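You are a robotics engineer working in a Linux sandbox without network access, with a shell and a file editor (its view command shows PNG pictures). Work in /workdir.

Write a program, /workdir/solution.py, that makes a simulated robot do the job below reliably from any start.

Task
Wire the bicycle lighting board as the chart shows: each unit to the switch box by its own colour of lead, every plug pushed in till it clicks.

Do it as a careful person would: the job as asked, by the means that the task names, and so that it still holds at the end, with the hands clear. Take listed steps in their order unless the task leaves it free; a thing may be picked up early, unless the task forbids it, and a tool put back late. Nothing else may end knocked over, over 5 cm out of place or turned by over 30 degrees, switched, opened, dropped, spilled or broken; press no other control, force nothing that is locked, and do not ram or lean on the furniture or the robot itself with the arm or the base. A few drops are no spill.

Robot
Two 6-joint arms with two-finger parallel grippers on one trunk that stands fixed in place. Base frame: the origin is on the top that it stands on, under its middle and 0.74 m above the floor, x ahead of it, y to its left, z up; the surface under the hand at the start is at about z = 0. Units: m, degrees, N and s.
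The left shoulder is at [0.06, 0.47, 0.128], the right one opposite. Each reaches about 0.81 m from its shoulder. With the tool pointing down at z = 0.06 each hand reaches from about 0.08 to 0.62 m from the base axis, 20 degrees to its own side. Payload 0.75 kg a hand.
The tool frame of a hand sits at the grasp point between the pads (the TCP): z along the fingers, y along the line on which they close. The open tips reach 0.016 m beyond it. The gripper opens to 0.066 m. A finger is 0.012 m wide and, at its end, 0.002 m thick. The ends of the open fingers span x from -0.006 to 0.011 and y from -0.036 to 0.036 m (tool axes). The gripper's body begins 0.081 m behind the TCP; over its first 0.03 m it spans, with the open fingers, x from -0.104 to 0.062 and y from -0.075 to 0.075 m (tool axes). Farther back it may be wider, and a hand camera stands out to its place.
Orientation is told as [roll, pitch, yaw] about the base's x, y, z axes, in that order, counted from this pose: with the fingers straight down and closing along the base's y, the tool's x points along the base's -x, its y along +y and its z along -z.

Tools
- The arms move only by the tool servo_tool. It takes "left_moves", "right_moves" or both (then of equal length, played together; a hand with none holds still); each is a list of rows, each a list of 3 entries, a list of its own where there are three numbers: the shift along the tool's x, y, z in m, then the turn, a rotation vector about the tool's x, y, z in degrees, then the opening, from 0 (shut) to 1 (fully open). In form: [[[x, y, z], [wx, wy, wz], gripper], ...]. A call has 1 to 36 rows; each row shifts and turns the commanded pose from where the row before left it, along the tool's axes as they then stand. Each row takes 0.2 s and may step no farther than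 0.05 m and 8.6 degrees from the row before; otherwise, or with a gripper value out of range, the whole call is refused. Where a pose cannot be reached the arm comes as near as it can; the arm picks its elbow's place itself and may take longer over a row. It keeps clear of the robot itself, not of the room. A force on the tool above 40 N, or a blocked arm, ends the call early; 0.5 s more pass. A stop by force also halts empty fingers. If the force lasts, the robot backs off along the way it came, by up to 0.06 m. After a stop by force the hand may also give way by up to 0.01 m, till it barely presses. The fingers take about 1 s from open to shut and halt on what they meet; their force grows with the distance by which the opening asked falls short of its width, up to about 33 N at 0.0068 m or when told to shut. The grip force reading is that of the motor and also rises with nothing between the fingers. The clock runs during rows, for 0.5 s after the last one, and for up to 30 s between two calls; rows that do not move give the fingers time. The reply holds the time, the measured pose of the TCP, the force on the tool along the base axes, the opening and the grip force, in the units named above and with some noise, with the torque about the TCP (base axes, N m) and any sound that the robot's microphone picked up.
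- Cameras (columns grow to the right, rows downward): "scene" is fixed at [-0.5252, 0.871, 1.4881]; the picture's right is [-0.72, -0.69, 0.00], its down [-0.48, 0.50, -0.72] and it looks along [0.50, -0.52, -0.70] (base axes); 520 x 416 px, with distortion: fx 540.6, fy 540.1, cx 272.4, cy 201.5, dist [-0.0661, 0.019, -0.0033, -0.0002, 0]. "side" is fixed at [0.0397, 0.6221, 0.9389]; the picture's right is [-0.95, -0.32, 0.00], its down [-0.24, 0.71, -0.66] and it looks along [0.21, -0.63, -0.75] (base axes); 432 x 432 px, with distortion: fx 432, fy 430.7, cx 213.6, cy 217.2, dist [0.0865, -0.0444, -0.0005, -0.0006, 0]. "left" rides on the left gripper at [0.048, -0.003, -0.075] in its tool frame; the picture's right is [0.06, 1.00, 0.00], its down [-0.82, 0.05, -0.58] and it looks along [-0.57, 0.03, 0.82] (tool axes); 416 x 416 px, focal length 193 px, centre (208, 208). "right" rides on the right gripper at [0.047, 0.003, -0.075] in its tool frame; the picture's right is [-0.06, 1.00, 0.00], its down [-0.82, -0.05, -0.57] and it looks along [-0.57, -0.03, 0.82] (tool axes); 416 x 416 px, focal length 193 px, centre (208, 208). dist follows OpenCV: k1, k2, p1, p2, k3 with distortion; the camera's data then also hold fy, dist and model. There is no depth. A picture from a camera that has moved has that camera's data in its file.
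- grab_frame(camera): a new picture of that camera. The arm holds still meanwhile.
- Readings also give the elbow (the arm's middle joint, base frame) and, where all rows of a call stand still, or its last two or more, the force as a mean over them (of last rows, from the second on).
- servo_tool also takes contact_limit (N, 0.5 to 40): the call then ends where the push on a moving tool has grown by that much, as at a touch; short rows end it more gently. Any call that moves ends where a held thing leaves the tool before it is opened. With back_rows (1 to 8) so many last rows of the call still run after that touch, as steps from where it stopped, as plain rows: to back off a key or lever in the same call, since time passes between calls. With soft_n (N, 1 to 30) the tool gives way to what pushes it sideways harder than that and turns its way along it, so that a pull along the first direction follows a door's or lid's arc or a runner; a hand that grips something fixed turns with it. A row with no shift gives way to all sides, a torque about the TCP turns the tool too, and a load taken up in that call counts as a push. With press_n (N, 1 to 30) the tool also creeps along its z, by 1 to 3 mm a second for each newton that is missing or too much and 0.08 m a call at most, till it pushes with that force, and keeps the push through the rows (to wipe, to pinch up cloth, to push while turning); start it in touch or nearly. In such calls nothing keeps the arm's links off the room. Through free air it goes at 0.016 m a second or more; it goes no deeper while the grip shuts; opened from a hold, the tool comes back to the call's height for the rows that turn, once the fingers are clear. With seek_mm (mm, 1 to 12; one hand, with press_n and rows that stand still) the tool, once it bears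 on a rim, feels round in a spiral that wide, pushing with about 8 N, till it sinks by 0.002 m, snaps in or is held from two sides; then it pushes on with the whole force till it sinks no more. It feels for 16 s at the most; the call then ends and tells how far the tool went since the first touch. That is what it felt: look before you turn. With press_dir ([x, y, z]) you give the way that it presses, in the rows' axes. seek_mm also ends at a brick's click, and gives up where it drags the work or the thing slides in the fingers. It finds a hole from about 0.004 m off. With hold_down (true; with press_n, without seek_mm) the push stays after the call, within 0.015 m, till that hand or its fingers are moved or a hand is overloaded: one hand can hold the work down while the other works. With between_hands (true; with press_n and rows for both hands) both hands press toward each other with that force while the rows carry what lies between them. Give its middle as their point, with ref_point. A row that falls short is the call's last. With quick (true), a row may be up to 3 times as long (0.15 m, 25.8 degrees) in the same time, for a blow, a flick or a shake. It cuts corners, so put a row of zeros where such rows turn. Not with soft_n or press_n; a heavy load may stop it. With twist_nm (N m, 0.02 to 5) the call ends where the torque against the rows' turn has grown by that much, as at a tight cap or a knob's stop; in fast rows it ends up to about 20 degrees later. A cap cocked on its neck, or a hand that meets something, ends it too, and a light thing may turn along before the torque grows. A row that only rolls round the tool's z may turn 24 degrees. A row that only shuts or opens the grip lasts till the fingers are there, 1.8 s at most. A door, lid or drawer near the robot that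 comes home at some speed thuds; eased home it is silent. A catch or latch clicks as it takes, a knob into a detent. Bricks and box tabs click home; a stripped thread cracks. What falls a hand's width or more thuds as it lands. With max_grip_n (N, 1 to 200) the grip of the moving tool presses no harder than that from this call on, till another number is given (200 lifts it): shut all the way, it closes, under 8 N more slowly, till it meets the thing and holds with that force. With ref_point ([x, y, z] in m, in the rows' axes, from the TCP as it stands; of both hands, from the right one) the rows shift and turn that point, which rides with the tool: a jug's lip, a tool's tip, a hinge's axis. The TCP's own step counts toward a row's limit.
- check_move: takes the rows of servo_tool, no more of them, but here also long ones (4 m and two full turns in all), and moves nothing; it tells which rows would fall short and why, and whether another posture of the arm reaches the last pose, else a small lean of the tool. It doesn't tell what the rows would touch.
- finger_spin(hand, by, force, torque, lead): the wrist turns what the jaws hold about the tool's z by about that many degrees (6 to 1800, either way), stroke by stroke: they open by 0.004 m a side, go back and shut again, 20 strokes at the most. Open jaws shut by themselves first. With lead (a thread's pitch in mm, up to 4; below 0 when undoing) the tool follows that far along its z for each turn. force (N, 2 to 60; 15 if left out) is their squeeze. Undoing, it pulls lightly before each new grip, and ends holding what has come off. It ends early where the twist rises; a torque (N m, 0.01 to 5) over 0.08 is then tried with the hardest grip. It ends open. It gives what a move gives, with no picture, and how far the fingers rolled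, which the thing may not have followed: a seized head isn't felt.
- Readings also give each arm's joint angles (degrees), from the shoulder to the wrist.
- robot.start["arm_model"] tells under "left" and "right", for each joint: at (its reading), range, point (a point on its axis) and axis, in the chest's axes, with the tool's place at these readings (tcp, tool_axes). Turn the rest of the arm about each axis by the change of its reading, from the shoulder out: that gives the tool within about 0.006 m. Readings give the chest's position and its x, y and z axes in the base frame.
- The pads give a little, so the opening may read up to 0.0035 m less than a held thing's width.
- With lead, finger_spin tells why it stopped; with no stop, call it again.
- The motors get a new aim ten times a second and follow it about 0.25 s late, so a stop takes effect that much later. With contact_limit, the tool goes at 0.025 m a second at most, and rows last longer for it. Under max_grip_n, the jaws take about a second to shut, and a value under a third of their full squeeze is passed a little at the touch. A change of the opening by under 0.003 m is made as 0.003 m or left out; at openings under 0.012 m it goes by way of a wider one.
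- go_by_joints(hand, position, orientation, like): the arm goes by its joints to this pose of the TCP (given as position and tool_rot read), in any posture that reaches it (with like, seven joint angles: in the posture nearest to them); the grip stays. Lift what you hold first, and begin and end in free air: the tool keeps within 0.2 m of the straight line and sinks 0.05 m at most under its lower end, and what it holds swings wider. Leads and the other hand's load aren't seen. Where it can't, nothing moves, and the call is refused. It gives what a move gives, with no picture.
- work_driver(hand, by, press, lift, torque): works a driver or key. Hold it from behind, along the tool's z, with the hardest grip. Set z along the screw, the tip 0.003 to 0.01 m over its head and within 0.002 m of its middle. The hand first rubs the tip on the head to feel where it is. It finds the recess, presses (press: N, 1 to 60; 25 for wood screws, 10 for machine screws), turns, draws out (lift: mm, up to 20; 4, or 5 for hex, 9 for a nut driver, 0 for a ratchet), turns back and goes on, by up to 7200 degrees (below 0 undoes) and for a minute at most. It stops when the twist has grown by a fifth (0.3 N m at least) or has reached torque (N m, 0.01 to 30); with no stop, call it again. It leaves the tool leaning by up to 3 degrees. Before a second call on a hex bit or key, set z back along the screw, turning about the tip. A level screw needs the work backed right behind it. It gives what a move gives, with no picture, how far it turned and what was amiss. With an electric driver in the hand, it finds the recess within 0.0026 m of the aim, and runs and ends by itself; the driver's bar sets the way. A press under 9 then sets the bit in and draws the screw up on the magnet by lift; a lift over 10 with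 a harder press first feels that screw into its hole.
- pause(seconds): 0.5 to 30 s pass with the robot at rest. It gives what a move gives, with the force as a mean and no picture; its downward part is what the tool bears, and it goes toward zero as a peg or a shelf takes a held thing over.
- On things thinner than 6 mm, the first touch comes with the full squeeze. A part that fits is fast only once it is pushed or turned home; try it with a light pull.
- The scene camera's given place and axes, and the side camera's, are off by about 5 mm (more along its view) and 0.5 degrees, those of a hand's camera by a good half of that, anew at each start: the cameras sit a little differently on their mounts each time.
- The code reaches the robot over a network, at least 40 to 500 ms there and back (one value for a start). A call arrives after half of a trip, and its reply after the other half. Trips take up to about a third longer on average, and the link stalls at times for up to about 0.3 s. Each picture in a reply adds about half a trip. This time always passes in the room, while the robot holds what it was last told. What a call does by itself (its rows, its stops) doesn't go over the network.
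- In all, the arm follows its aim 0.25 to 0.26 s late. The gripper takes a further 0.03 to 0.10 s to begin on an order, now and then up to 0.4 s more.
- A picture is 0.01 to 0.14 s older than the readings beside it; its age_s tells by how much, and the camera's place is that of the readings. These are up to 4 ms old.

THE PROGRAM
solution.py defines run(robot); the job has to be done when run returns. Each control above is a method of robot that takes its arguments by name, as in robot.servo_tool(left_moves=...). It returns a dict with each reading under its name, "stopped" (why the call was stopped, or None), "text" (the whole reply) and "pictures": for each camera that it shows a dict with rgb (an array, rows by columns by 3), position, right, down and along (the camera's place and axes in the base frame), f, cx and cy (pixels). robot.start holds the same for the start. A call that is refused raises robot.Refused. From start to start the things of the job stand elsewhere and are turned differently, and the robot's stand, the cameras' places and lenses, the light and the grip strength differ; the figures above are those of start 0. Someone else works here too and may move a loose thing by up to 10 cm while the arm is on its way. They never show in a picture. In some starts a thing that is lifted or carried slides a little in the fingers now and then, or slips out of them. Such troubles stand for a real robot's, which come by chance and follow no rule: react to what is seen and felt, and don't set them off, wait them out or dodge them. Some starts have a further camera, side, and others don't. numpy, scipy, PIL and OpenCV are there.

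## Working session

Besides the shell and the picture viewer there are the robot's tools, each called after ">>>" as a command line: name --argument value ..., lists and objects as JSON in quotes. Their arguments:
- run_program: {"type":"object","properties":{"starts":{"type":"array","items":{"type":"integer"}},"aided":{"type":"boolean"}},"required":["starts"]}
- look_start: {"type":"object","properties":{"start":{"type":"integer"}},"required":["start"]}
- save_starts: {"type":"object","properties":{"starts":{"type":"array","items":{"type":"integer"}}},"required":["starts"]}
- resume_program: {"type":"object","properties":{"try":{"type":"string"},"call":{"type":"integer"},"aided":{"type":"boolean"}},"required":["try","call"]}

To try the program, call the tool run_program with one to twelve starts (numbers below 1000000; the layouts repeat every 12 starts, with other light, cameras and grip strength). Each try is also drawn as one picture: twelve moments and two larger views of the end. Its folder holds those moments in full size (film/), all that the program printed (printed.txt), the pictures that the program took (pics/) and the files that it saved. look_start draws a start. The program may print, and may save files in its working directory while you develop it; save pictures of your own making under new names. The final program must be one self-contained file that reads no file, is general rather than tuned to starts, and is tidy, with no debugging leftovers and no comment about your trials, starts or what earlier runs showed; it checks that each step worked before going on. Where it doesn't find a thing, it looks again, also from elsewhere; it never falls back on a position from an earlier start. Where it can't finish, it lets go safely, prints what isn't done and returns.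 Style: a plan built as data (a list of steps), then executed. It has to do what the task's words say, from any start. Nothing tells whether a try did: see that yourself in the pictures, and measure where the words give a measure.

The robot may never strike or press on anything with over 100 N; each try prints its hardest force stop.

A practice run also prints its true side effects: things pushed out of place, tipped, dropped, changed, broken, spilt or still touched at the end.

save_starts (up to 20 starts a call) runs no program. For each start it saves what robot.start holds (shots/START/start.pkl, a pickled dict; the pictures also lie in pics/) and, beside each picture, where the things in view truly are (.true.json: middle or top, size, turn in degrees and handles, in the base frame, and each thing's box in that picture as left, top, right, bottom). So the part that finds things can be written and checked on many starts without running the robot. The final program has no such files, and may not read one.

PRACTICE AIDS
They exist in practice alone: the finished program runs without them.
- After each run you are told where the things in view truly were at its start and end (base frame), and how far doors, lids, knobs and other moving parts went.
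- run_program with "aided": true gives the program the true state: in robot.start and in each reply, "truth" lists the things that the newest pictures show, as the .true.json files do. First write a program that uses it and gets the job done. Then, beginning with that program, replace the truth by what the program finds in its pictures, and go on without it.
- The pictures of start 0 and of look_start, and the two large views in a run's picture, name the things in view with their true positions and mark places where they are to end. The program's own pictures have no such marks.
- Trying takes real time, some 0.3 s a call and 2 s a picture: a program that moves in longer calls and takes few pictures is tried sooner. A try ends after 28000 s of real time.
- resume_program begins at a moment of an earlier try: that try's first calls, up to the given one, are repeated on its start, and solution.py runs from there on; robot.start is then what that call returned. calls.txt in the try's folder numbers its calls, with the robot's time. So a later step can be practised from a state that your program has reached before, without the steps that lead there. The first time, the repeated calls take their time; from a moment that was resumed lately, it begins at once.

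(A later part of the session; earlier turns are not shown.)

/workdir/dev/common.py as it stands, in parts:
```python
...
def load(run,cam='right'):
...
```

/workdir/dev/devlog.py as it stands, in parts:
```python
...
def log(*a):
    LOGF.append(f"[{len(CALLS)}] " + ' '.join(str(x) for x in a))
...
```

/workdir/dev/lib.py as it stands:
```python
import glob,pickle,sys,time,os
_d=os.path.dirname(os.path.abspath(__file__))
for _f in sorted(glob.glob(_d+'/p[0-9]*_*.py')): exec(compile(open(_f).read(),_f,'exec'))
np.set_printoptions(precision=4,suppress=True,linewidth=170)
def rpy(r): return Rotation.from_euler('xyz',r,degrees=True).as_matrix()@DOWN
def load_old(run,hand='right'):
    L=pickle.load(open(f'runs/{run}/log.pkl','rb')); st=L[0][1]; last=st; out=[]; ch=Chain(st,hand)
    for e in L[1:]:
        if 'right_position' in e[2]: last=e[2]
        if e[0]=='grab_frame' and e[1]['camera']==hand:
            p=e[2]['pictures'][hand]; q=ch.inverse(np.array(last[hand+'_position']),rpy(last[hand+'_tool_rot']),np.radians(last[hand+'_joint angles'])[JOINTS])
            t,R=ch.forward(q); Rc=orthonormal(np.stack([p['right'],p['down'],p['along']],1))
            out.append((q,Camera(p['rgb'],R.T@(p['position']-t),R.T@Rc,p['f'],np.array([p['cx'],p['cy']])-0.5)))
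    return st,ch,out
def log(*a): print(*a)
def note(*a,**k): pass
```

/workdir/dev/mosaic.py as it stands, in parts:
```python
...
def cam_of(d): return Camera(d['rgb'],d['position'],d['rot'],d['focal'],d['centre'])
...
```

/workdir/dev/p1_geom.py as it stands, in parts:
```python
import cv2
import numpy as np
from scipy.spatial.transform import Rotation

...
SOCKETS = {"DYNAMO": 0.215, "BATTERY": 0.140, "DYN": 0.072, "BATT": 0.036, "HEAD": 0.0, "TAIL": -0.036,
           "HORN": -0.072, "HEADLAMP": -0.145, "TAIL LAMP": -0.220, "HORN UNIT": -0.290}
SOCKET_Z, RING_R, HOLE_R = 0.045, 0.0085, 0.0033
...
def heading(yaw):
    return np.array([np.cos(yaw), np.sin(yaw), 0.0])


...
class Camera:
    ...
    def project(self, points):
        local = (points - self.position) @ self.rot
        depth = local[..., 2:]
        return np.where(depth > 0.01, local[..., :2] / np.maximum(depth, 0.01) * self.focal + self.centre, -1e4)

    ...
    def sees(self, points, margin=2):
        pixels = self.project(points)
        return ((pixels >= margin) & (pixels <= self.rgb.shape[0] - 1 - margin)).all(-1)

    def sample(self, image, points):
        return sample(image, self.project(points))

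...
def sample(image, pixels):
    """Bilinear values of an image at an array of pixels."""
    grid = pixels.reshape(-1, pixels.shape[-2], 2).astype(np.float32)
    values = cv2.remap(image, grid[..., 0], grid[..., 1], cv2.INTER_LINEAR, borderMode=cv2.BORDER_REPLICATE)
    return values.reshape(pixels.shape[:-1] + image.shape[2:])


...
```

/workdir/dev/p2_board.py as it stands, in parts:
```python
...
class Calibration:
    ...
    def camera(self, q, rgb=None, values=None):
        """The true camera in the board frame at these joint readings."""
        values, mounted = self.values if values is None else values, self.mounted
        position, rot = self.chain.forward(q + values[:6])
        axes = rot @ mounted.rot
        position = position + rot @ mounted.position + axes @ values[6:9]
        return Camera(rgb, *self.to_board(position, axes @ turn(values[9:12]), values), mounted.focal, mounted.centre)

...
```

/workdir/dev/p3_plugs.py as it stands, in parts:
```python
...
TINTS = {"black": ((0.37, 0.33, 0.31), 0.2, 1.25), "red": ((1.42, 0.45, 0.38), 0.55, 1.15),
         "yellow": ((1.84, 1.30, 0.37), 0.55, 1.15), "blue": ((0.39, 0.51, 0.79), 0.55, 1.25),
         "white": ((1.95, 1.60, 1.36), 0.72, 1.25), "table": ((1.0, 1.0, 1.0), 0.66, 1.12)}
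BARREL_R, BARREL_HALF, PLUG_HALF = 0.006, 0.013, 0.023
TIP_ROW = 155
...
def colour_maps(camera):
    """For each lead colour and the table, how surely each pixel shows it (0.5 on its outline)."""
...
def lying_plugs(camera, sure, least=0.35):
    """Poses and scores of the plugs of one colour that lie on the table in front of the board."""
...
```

```bash
cd /workdir; cp dev/p5_job.py dev/old_p5.py; cp dev/p4_hand.py dev/old_p4.py
cat > dev/p4_ground.py <<'EOF'


COLOURS = [name for name in TINTS if name != "table"]


def socket_point(name):
    return np.array([0, SOCKETS[name], SOCKET_Z])


def in_plug_frame(plug, along, across):
    """A grid of points on the table round a lying plug."""
    along, across = np.meshgrid(np.arange(*along, 0.001), np.arange(*across, 0.001), indexing="ij")
    return np.r_[plug[:2], CORD_R] + along[..., None] * heading(plug[3]) + across[..., None] * heading(plug[3] + np.pi / 2)


class Ground:
    """What was last seen on the table in front of the board: the colour of each cell and the loose plugs."""

    CELL, CORNER, SHAPE = 0.001, np.array([-0.40, -0.40]), (394, 695)

    def __init__(self):
        x, y = np.indices(self.SHAPE) * self.CELL + self.CORNER[:, None, None]
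        self.points = np.stack([x, y, np.full_like(x, CORD_R)], -1)
        self.shade = np.zeros(self.SHAPE + (len(COLOURS),), np.float32)
        self.plugs = {colour: [] for colour in COLOURS}
        self.usable = np.ones(self.SHAPE, bool)

    def leave_out(self, centre, radius):
        self.usable &= np.linalg.norm(self.points[..., :2] - centre[:2], axis=-1) > radius

    def cells(self, points):
        index = np.round((np.asarray(points)[..., :2] - self.CORNER) / self.CELL).astype(int)
        return tuple(np.moveaxis(np.clip(index, 0, np.array(self.SHAPE) - 1), -1, 0))

    def update(self, camera, fixed):
        """Takes in a picture from above; fixed tells the colour of the plug in each filled socket."""
        maps = colour_maps(camera)
        shown = in_view(camera, self.points, 2) & self.usable
        for k, colour in enumerate(COLOURS):
            self.shade[shown, k] = camera.sample(maps[colour], self.points)[shown]
            found = [plug for plug in loose_plugs(camera, maps[colour], colour, fixed) if self.usable[self.cells(plug)]]
            kept = [plug for plug in self.plugs[colour] if not in_view(camera, plug[:3], 22)
                    and all(np.linalg.norm(plug[:2] - new[:2]) > 0.012 for new in found)]
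            self.plugs[colour] = found + kept

    def taken(self, but=None):
        return (self.shade[..., [k for k, colour in enumerate(COLOURS) if colour != but]] > 0.5).any(-1)

    def clutter(self, plug, along, across):
        """The area (in square millimetres) that leads cover in a box beside a plug."""
        return int(self.taken()[self.cells(in_plug_frame(plug, along, across))].sum())

    def crossings(self):
        """Where one lead lies over another, as (upper colour, lower colour, point)."""
        masks = {colour: (self.shade[..., k] > 0.5).astype(np.uint8) for k, colour in enumerate(COLOURS)}
        found = []
        for upper, lower in permutations(COLOURS, 2):
            _, pieces, stats, _ = cv2.connectedComponentsWithStats(masks[lower])
            pieces[stats[pieces, cv2.CC_STAT_AREA] < 40] = 0
            highest = cv2.dilate(pieces.astype(np.float32), disc(7))
            lowest = cv2.erode(np.where(pieces > 0, pieces, 1e6).astype(np.float32), disc(7))
            gaps = ((lowest < highest) & (masks[upper] > 0)).astype(np.uint8)
            count, _, stats, centres = cv2.connectedComponentsWithStats(gaps)
            found += [(upper, lower, self.CORNER + centres[k, ::-1] * self.CELL) for k in range(1, count) if stats[k, cv2.CC_STAT_AREA] > 5]
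        return found


def disc(radius):
    return cv2.getStructuringElement(cv2.MORPH_ELLIPSE, (2 * radius + 1,) * 2)


def in_view(camera, points, margin):
    """Whether points show in the part of the picture that the fingers leave free."""
    return camera.sees(points, margin) & (camera.project(points)[..., 1] < TIP_ROW - margin)


def loose_plugs(camera, sure, colour, fixed, least=0.42):
    """The lying plugs of one colour in a picture, without those that sit in sockets."""
    seated = [camera.project(socket_point(name) - [BARREL_HALF, 0, 0]) for name in fixed if fixed[name] == colour]
    return [plug for plug, _ in lying_plugs(camera, sure, least)
            if all(np.linalg.norm(camera.project(plug[:3]) - pixel) > 12 for pixel in seated)]
EOF
mv dev/p4_hand.py dev/p5_hand.py; mv dev/p5_job.py dev/p6_job.py
sed -i 's/^import cv2$/from itertools import permutations\n\nimport cv2/' dev/p1_geom.py
sed -i 's/^BARREL_R, BARREL_HALF, PLUG_HALF = 0.006, 0.013, 0.023/BARREL_R, BARREL_HALF, PLUG_HALF, CORD_R = 0.006, 0.013, 0.023, 0.002/' dev/p3_plugs.py
cat > dev/t14.py <<'EOF'
from mosaic import *
ims=[]
PAL=np.array([[0,0,0],[0,0,255],[0,220,255],[255,80,0],[255,255,255]],np.uint8)
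def draw(g):
    im=np.full(g.SHAPE+(3,),128,np.uint8); m=g.shade.max(-1)>0.5; im[m]=PAL[g.shade.argmax(-1)[m]]
    for u,l,p in g.crossings():
        i,j=g.cells(p); cv2.circle(im,(int(j),int(i)),10,(0,255,0),1)
    return np.ascontiguousarray(im[::-1,::-1])
if __name__=='__main__':
  for s in range(12):
    st,C,N=pickle.load(open(f'/workdir/runs/012_start{s}/log.pkl','rb'))
    g=Ground(); g.leave_out(np.array([-0.35,-0.315]),0.125); t=time.time()
    for n,kind,k in N:
        if kind=='survey': g.update(cam_of(k['cam']),{})
    t1=time.time(); cr=g.crossings()
    print(s,[len(v) for v in g.plugs.values()],[(u,l,(p*1e3).round().astype(int).tolist()) for u,l,p in cr],round(t1-t,1),round(time.time()-t1,2))
    print('    ',[[ (g.clutter(p,(-0.016,0.014),(0.0085,0.015)),g.clutter(p,(-0.016,0.014),(-0.0145,-0.008))) for p in v] for v in g.plugs.values()])
    ims.append(cv2.resize(draw(g),None,fx=0.55,fy=0.55,interpolation=cv2.INTER_AREA))
  cv2.imwrite('/workdir/dev/a.png',np.vstack([np.hstack(ims[i:i+4]) for i in (0,4,8)]))
EOF
cd dev; python3 t14.py
```

```text
0 [2, 2, 2, 2, 2] [] 2.9 0.15
     [[(2, 0), (0, 0)], [(0, 80), (3, 9)], [(0, 28), (0, 0)], [(14, 63), (0, 0)], [(0, 8), (0, 0)]]
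1 [2, 2, 2, 2, 4] [] 2.7 0.15
     [[(47, 0), (5, 0)], [(0, 77), (0, 28)], [(0, 54), (0, 15)], [(0, 0), (0, 0)], [(14, 28), (0, 0), (0, 0), (0, 0)]]
2 [2, 2, 2, 2, 3] [('red', 'yellow', [-216, -192])] 3.0 0.17
     [[(11, 0), (0, 0)], [(0, 37), (0, 9)], [(23, 0), (0, 32)], [(1, 0), (0, 0)], [(0, 0), (0, 27), (0, 46)]]
3 [2, 2, 2, 2, 3] [('red', 'yellow', [-212, -167])] 2.9 0.17
     [[(0, 0), (0, 0)], [(0, 36), (0, 9)], [(0, 29), (0, 0)], [(55, 0), (0, 0)], [(0, 0), (0, 23), (1, 51)]]
4 [2, 2, 2, 2, 2] [] 2.9 0.16
     [[(0, 49), (36, 0)], [(0, 98), (0, 49)], [(0, 0), (0, 34)], [(6, 0), (0, 0)], [(0, 5), (0, 0)]]
5 [2, 2, 2, 2, 4] [] 2.9 0.15
     [[(0, 0), (0, 0)], [(0, 50), (0, 0)], [(0, 0), (0, 45)], [(0, 0), (0, 0)], [(0, 0), (0, 0), (2, 22), (0, 0)]]
6 [2, 2, 2, 2, 3] [] 3.1 0.17
     [[(0, 0), (0, 0)], [(0, 42), (0, 26)], [(0, 32), (0, 1)], [(35, 0), (0, 0)], [(17, 0), (0, 18), (0, 70)]]
7 [2, 2, 2, 2, 2] [('yellow', 'white', [-194, -13])] 2.9 0.17
     [[(94, 0), (0, 0)], [(0, 53), (0, 0)], [(27, 0), (29, 0)], [(33, 0), (0, 0)], [(5, 0), (15, 0)]]
8 [2, 2, 2, 2, 3] [('blue', 'black', [-221, 97])] 3.0 0.16
     [[(0, 0), (0, 0)], [(0, 122), (0, 72)], [(0, 0), (0, 28)], [(87, 0), (32, 0)], [(0, 0), (0, 2), (0, 2)]]
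9 [2, 2, 2, 2, 2] [('yellow', 'red', [-224, -145]), ('yellow', 'red', [-183, -127])] 3.0 0.17
     [[(0, 0), (0, 0)], [(0, 46), (0, 6)], [(0, 107), (0, 3)], [(23, 0), (0, 0)], [(0, 1), (0, 12)]]
10 [2, 2, 2, 2, 3] [('white', 'black', [-215, 32]), ('white', 'black', [-147, 29])] 3.2 0.19
     [[(0, 0), (0, 0)], [(0, 99), (0, 65)], [(0, 50), (0, 23)], [(177, 0), (13, 0)], [(0, 0), (0, 1), (11, 0)]]
11 [2, 2, 2, 2, 2] [] 3.0 0.16
     [[(0, 0), (0, 0)], [(0, 108), (0, 28)], [(0, 13), (0, 14)], [(7, 0), (0, 0)], [(0, 9), (0, 0)]]
```

View /workdir/dev/a.png

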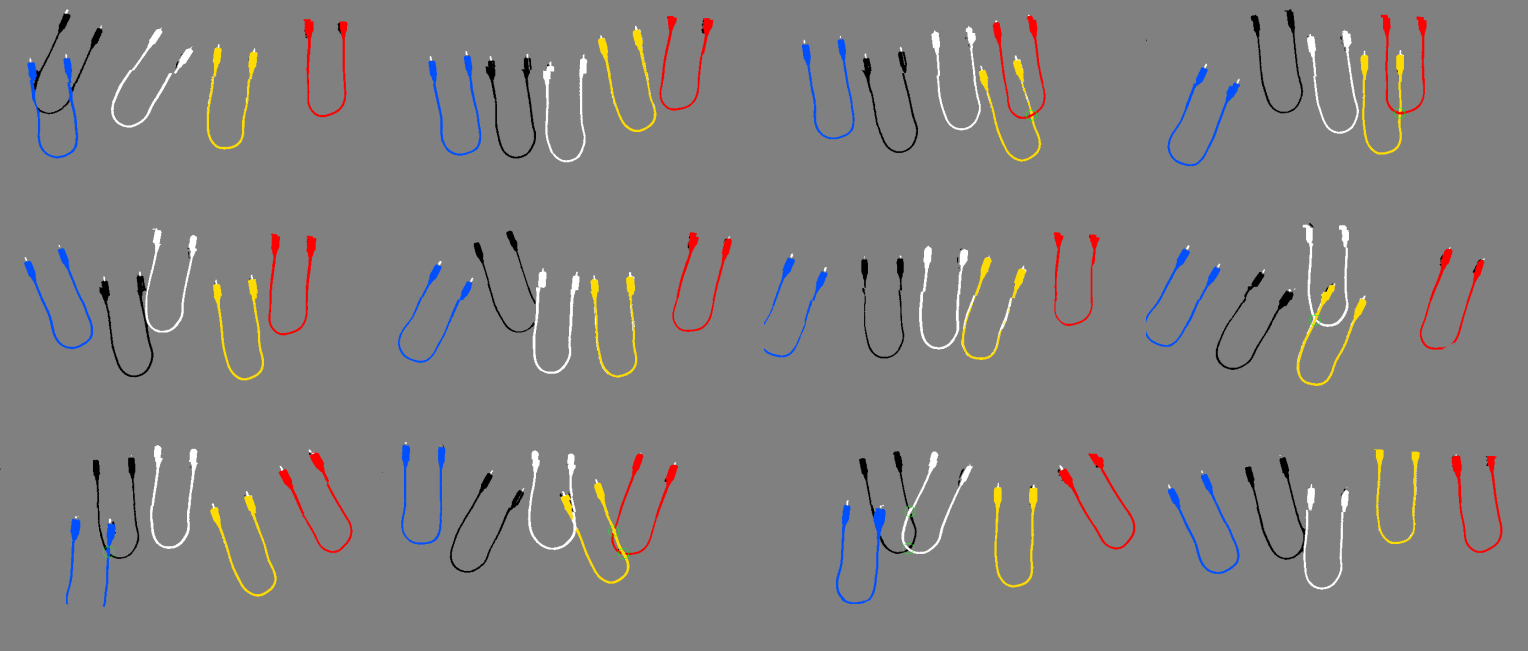

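```bash
cd /workdir; python3 - <<'EOF'
import re
s=open('dev/p4_ground.py').read()
a=s.index('    def crossings(self):'); b=s.index('def in_view')
s=s[:a]+'''    def crossings(self):
        """Where one lead hides a stretch of another, as (upper colour, lower colour, point)."""
        found = []
        for k, lower in enumerate(COLOURS):
            count, labels, stats, _ = cv2.connectedComponentsWithStats((self.shade[..., k] > 0.56).astype(np.uint8))
            pieces = [np.argwhere(labels == n) for n in range(1, count) if stats[n, cv2.CC_STAT_AREA] > 50]
            for one, other in combinations(pieces, 2):
                gaps, nearest = cKDTree(one).query(other)
                line = np.linspace(one[nearest[gaps.argmin()]], other[gaps.argmin()], 15).round().astype(int)
                cover = (self.shade[line[:, 0], line[:, 1]] > 0.5).mean(0) * (np.arange(len(COLOURS)) != k)
                if gaps.min() < 35 and cover.max() > 0.3:
                    found.append((COLOURS[cover.argmax()], lower, self.CORNER + line[7] * self.CELL))
        return found


'''+s[b:]
open('dev/p4_ground.py','w').write(s)
s=open('dev/p1_geom.py').read()
s=s.replace('from itertools import permutations','from itertools import combinations, permutations').replace('from scipy.spatial.transform','from scipy.spatial import cKDTree\nfrom scipy.spatial.transform')
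open('dev/p1_geom.py','w').write(s)
EOF
cd dev; cat > t15.py <<'EOF'
from mosaic import *
for s in range(12):
    st,C,N=pickle.load(open(f'/workdir/runs/012_start{s}/log.pkl','rb'))
    g=Ground(); g.leave_out(np.array([-0.35,-0.315]),0.125); W=[]
    for n,kind,k in N:
        if kind=='survey':
            c=cam_of(k['cam']); g.update(c,{})
            if s in (1,2,5,8): W+=[((p[:2]*1e3).round().astype(int).tolist(),round(p[3],1),round(sc,2),c.project(p[:3]).round().astype(int).tolist()) for p,sc in lying_plugs(c,colour_maps(c)['white'],0.42)]
    print(s,[(u,l,(p*1e3).round().astype(int).tolist()) for u,l,p in g.crossings()])
    if W: print('   ',str(W).replace('np.float64',''))
EOF
python3 t15.py
```

```text
0 []
1 []
    [([-127, -70], (-0.0), 0.68, [364, 64]), ([-127, -71], (-0.1), 0.75, [177, 69]), ([-141, -9], (0.0), 0.76, [236, 49]), ([-141, -10], (-0.0), 0.77, [25, 64]), ([-184, 394], (2.8), 0.43, [391, 138]), ([-140, -8], (0.0), 0.65, [324, 151]), ([-146, -69], (-0.1), 0.49, [281, 150])]
2 []
    [([-81, -13], (0.1), 0.61, [392, 109]), ([-73, -77], (0.1), 0.63, [337, 120]), ([-81, -15], (0.1), 0.71, [231, 118]), ([-73, -79], (0.1), 0.69, [182, 128]), ([-81, -16], (0.1), 0.65, [66, 136]), ([-185, 393], (2.5), 0.42, [386, 141])]
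3 [('red', 'yellow', [-212, -168])]
4 []
5 []
    [([-127, -56], (-0.1), 0.65, [375, 60]), ([-121, 6], (-0.1), 0.72, [249, 73]), ([-128, -57], (-0.1), 0.72, [190, 69]), ([-121, 5], (-0.1), 0.75, [56, 93]), ([-183, 395], (3.0), 0.44, [386, 139]), ([-140, -54], (-0.1), 0.56, [286, 154])]
6 []
7 [('yellow', 'white', [-194, -13])]
8 [('blue', 'black', [-221, 98])]
    [([-51, -54], (-0.1), 0.66, [354, 133]), ([-51, -56], (-0.1), 0.76, [200, 138]), ([-45, 7], (-0.1), 0.74, [248, 140]), ([-45, 7], (-0.1), 0.76, [93, 157]), ([-51, -57], (-0.1), 0.71, [36, 160]), ([-185, 393], (2.6), 0.44, [395, 136])]
9 [('yellow', 'red', [-224, -144]), ('yellow', 'red', [-183, -128]), ('white', 'yellow', [-170, -56])]
10 [('white', 'black', [-216, 31]), ('white', 'black', [-147, 29])]
11 []
```

```bash
cd /workdir; python3 - <<'EOF'
s=open('dev/p4_ground.py').read()
s=s.replace('''if self.usable[self.cells(plug)]]''','''
                     if self.usable[self.cells(plug)] and in_view(camera, plug[:3], 10)]''').replace("colour, fixed) \n","colour, fixed)\n")
s=s.replace('''        self.usable = np.ones(self.SHAPE, bool)
''','''        self.usable = np.pad(np.ones(np.subtract(self.SHAPE, 2), bool), 1)
''')
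s=s.replace("> 0.56).astype","> TH).astype").replace("(self.shade[line[:, 0], line[:, 1]] > 0.5).mean(0)","self.shade[line[:, 0], line[:, 1]].max(0)").replace("cover.max() > 0.3","cover.max() > 0.55")
open('dev/p4_ground.py','w').write(s)
EOF
cd dev; cat > t15.py <<'EOF'
from mosaic import *
import lib
for s in range(12):
    st,C,N=pickle.load(open(f'/workdir/runs/012_start{s}/log.pkl','rb'))
    g=Ground(); g.leave_out(np.array([-0.35,-0.315]),0.125); W=[]
    for n,kind,k in N:
        if kind=='survey':
            c=cam_of(k['cam']); g.update(c,{})
    for lib.TH in (0.55,0.62,0.68):
        cr=g.crossings()
        if cr: print(s,lib.TH,[len(v) for v in g.plugs.values()],[(u,l,*(p*1e3).round().astype(int).tolist()) for u,l,p in cr])
EOF
python3 t15.py
```

```text
0 0.55 [2, 0, 2, 2, 2] [('blue', 'black', -182, 166)]
3 0.55 [2, 1, 2, 1, 2] [('red', 'yellow', -212, -169)]
7 0.55 [2, 2, 2, 2, 2] [('yellow', 'white', -194, -13)]
7 0.62 [2, 2, 2, 2, 2] [('yellow', 'white', -192, -14)]
7 0.68 [2, 2, 2, 2, 2] [('yellow', 'white', -193, -14)]
8 0.55 [2, 2, 2, 2, 2] [('blue', 'black', -222, 98)]
8 0.62 [2, 2, 2, 2, 2] [('blue', 'black', -221, 98)]
8 0.68 [2, 2, 2, 2, 2] [('blue', 'black', -222, 98)]
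9 0.55 [2, 2, 2, 2, 2] [('yellow', 'red', -224, -144), ('yellow', 'red', -183, -128), ('white', 'yellow', -170, -56)]
9 0.62 [2, 2, 2, 2, 2] [('yellow', 'red', -224, -144), ('white', 'yellow', -170, -56)]
9 0.68 [2, 2, 2, 2, 2] [('yellow', 'red', -224, -144), ('white', 'yellow', -170, -56)]
10 0.55 [2, 1, 2, 2, 2] [('white', 'black', -216, 31), ('white', 'black', -148, 30)]
10 0.62 [2, 1, 2, 2, 2] [('white', 'black', -216, 31), ('white', 'black', -146, 29)]
10 0.68 [2, 1, 2, 2, 2] [('white', 'black', -216, 31), ('white', 'black', -147, 29)]
```

```bash
cd /workdir/dev; cat > t16.py <<'EOF'
from mosaic import *
rows=[]
for s,cx,cy,a,b in [(0,-0.17,0.2,'blue','black'),(2,-0.2,-0.18,'red','yellow'),(10,-0.18,0.09,'blue','black')]:
    st,C,N=pickle.load(open(f'/workdir/runs/012_start{s}/log.pkl','rb'))
    g=Ground()
    for n,kind,k in N:
        if kind=='survey': g.update(cam_of(k['cam']),{})
    i,j=g.cells([cx,cy]); w=g.shade[i-50:i+50,j-50:j+50][::-1,::-1]
    A,B=w[...,COLOURS.index(a)],w[...,COLOURS.index(b)]
    im=np.stack([(A-0.3)*2.5,(B>0.5)*0.6,(B-0.3)*2.5],-1).clip(0,1)
    rows.append(cv2.resize((im*255).astype(np.uint8),None,fx=4,fy=4,interpolation=cv2.INTER_NEAREST))
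cv2.imwrite('a.png',np.hstack(rows))
EOF
python3 t16.py
```

```text
(no output)
```

View /workdir/dev/a.png

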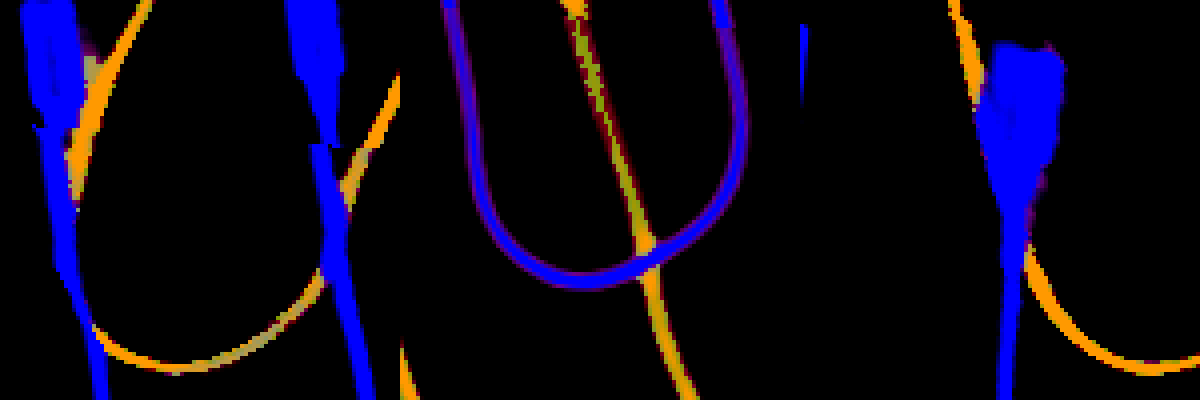

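```bash
cd /workdir; python3 - <<'EOF'
s=open('dev/p4_ground.py').read()
a=s.index('    def crossings(self):'); b=s.index('def in_view')
s=s[:a]+'''    def pieces(self, colour, least):
        """Labels of the connected stretches of one colour that cover at least so many cells."""
        _, labels, stats, _ = cv2.connectedComponentsWithStats((self.shade[..., COLOURS.index(colour)] > 0.49).astype(np.uint8))
        return labels * (stats[labels, cv2.CC_STAT_AREA] >= least)

    def crossings(self):
        """Where one lead hides a stretch of another, as (upper colour, lower colour, point)."""
        solid, found = {colour: self.pieces(colour, 300) > 0 for colour in COLOURS}, []
        for lower in COLOURS:
            labels = self.pieces(lower, 50)
            for one, other in combinations([np.argwhere(labels == n) for n in np.unique(labels)[1:]], 2):
                gaps, nearest = cKDTree(one).query(other)
                line = np.linspace(one[nearest[gaps.argmin()]], other[gaps.argmin()], 15).round().astype(int)
                found += [(upper, lower, self.CORNER + line[7] * self.CELL) for upper in COLOURS
                          if upper != lower and gaps.min() < 50 and solid[upper][tuple(line.T)].mean() > 0.35]
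        return found


'''+s[b:]
open('dev/p4_ground.py','w').write(s)
EOF
cd dev; sed -i 's/(0.55,0.62,0.68)/(0,)/' t15.py; python3 t15.py
```

```text
0 0 [2, 0, 2, 2, 2] [('blue', 'black', -180, 166)]
2 0 [2, 2, 2, 2, 2] [('red', 'yellow', -216, -192)]
3 0 [2, 1, 2, 1, 2] [('red', 'yellow', -212, -168)]
6 0 [2, 0, 2, 2, 2] [('white', 'yellow', -186, -146)]
7 0 [2, 2, 2, 2, 2] [('yellow', 'white', -193, -14)]
8 0 [2, 2, 2, 2, 2] [('blue', 'black', -222, 98)]
9 0 [2, 2, 2, 2, 2] [('yellow', 'red', -224, -144), ('yellow', 'red', -182, -127), ('white', 'yellow', -170, -56)]
10 0 [2, 1, 2, 2, 2] [('white', 'black', -215, 32), ('blue', 'black', -174, 88), ('white', 'black', -148, 30)]
```

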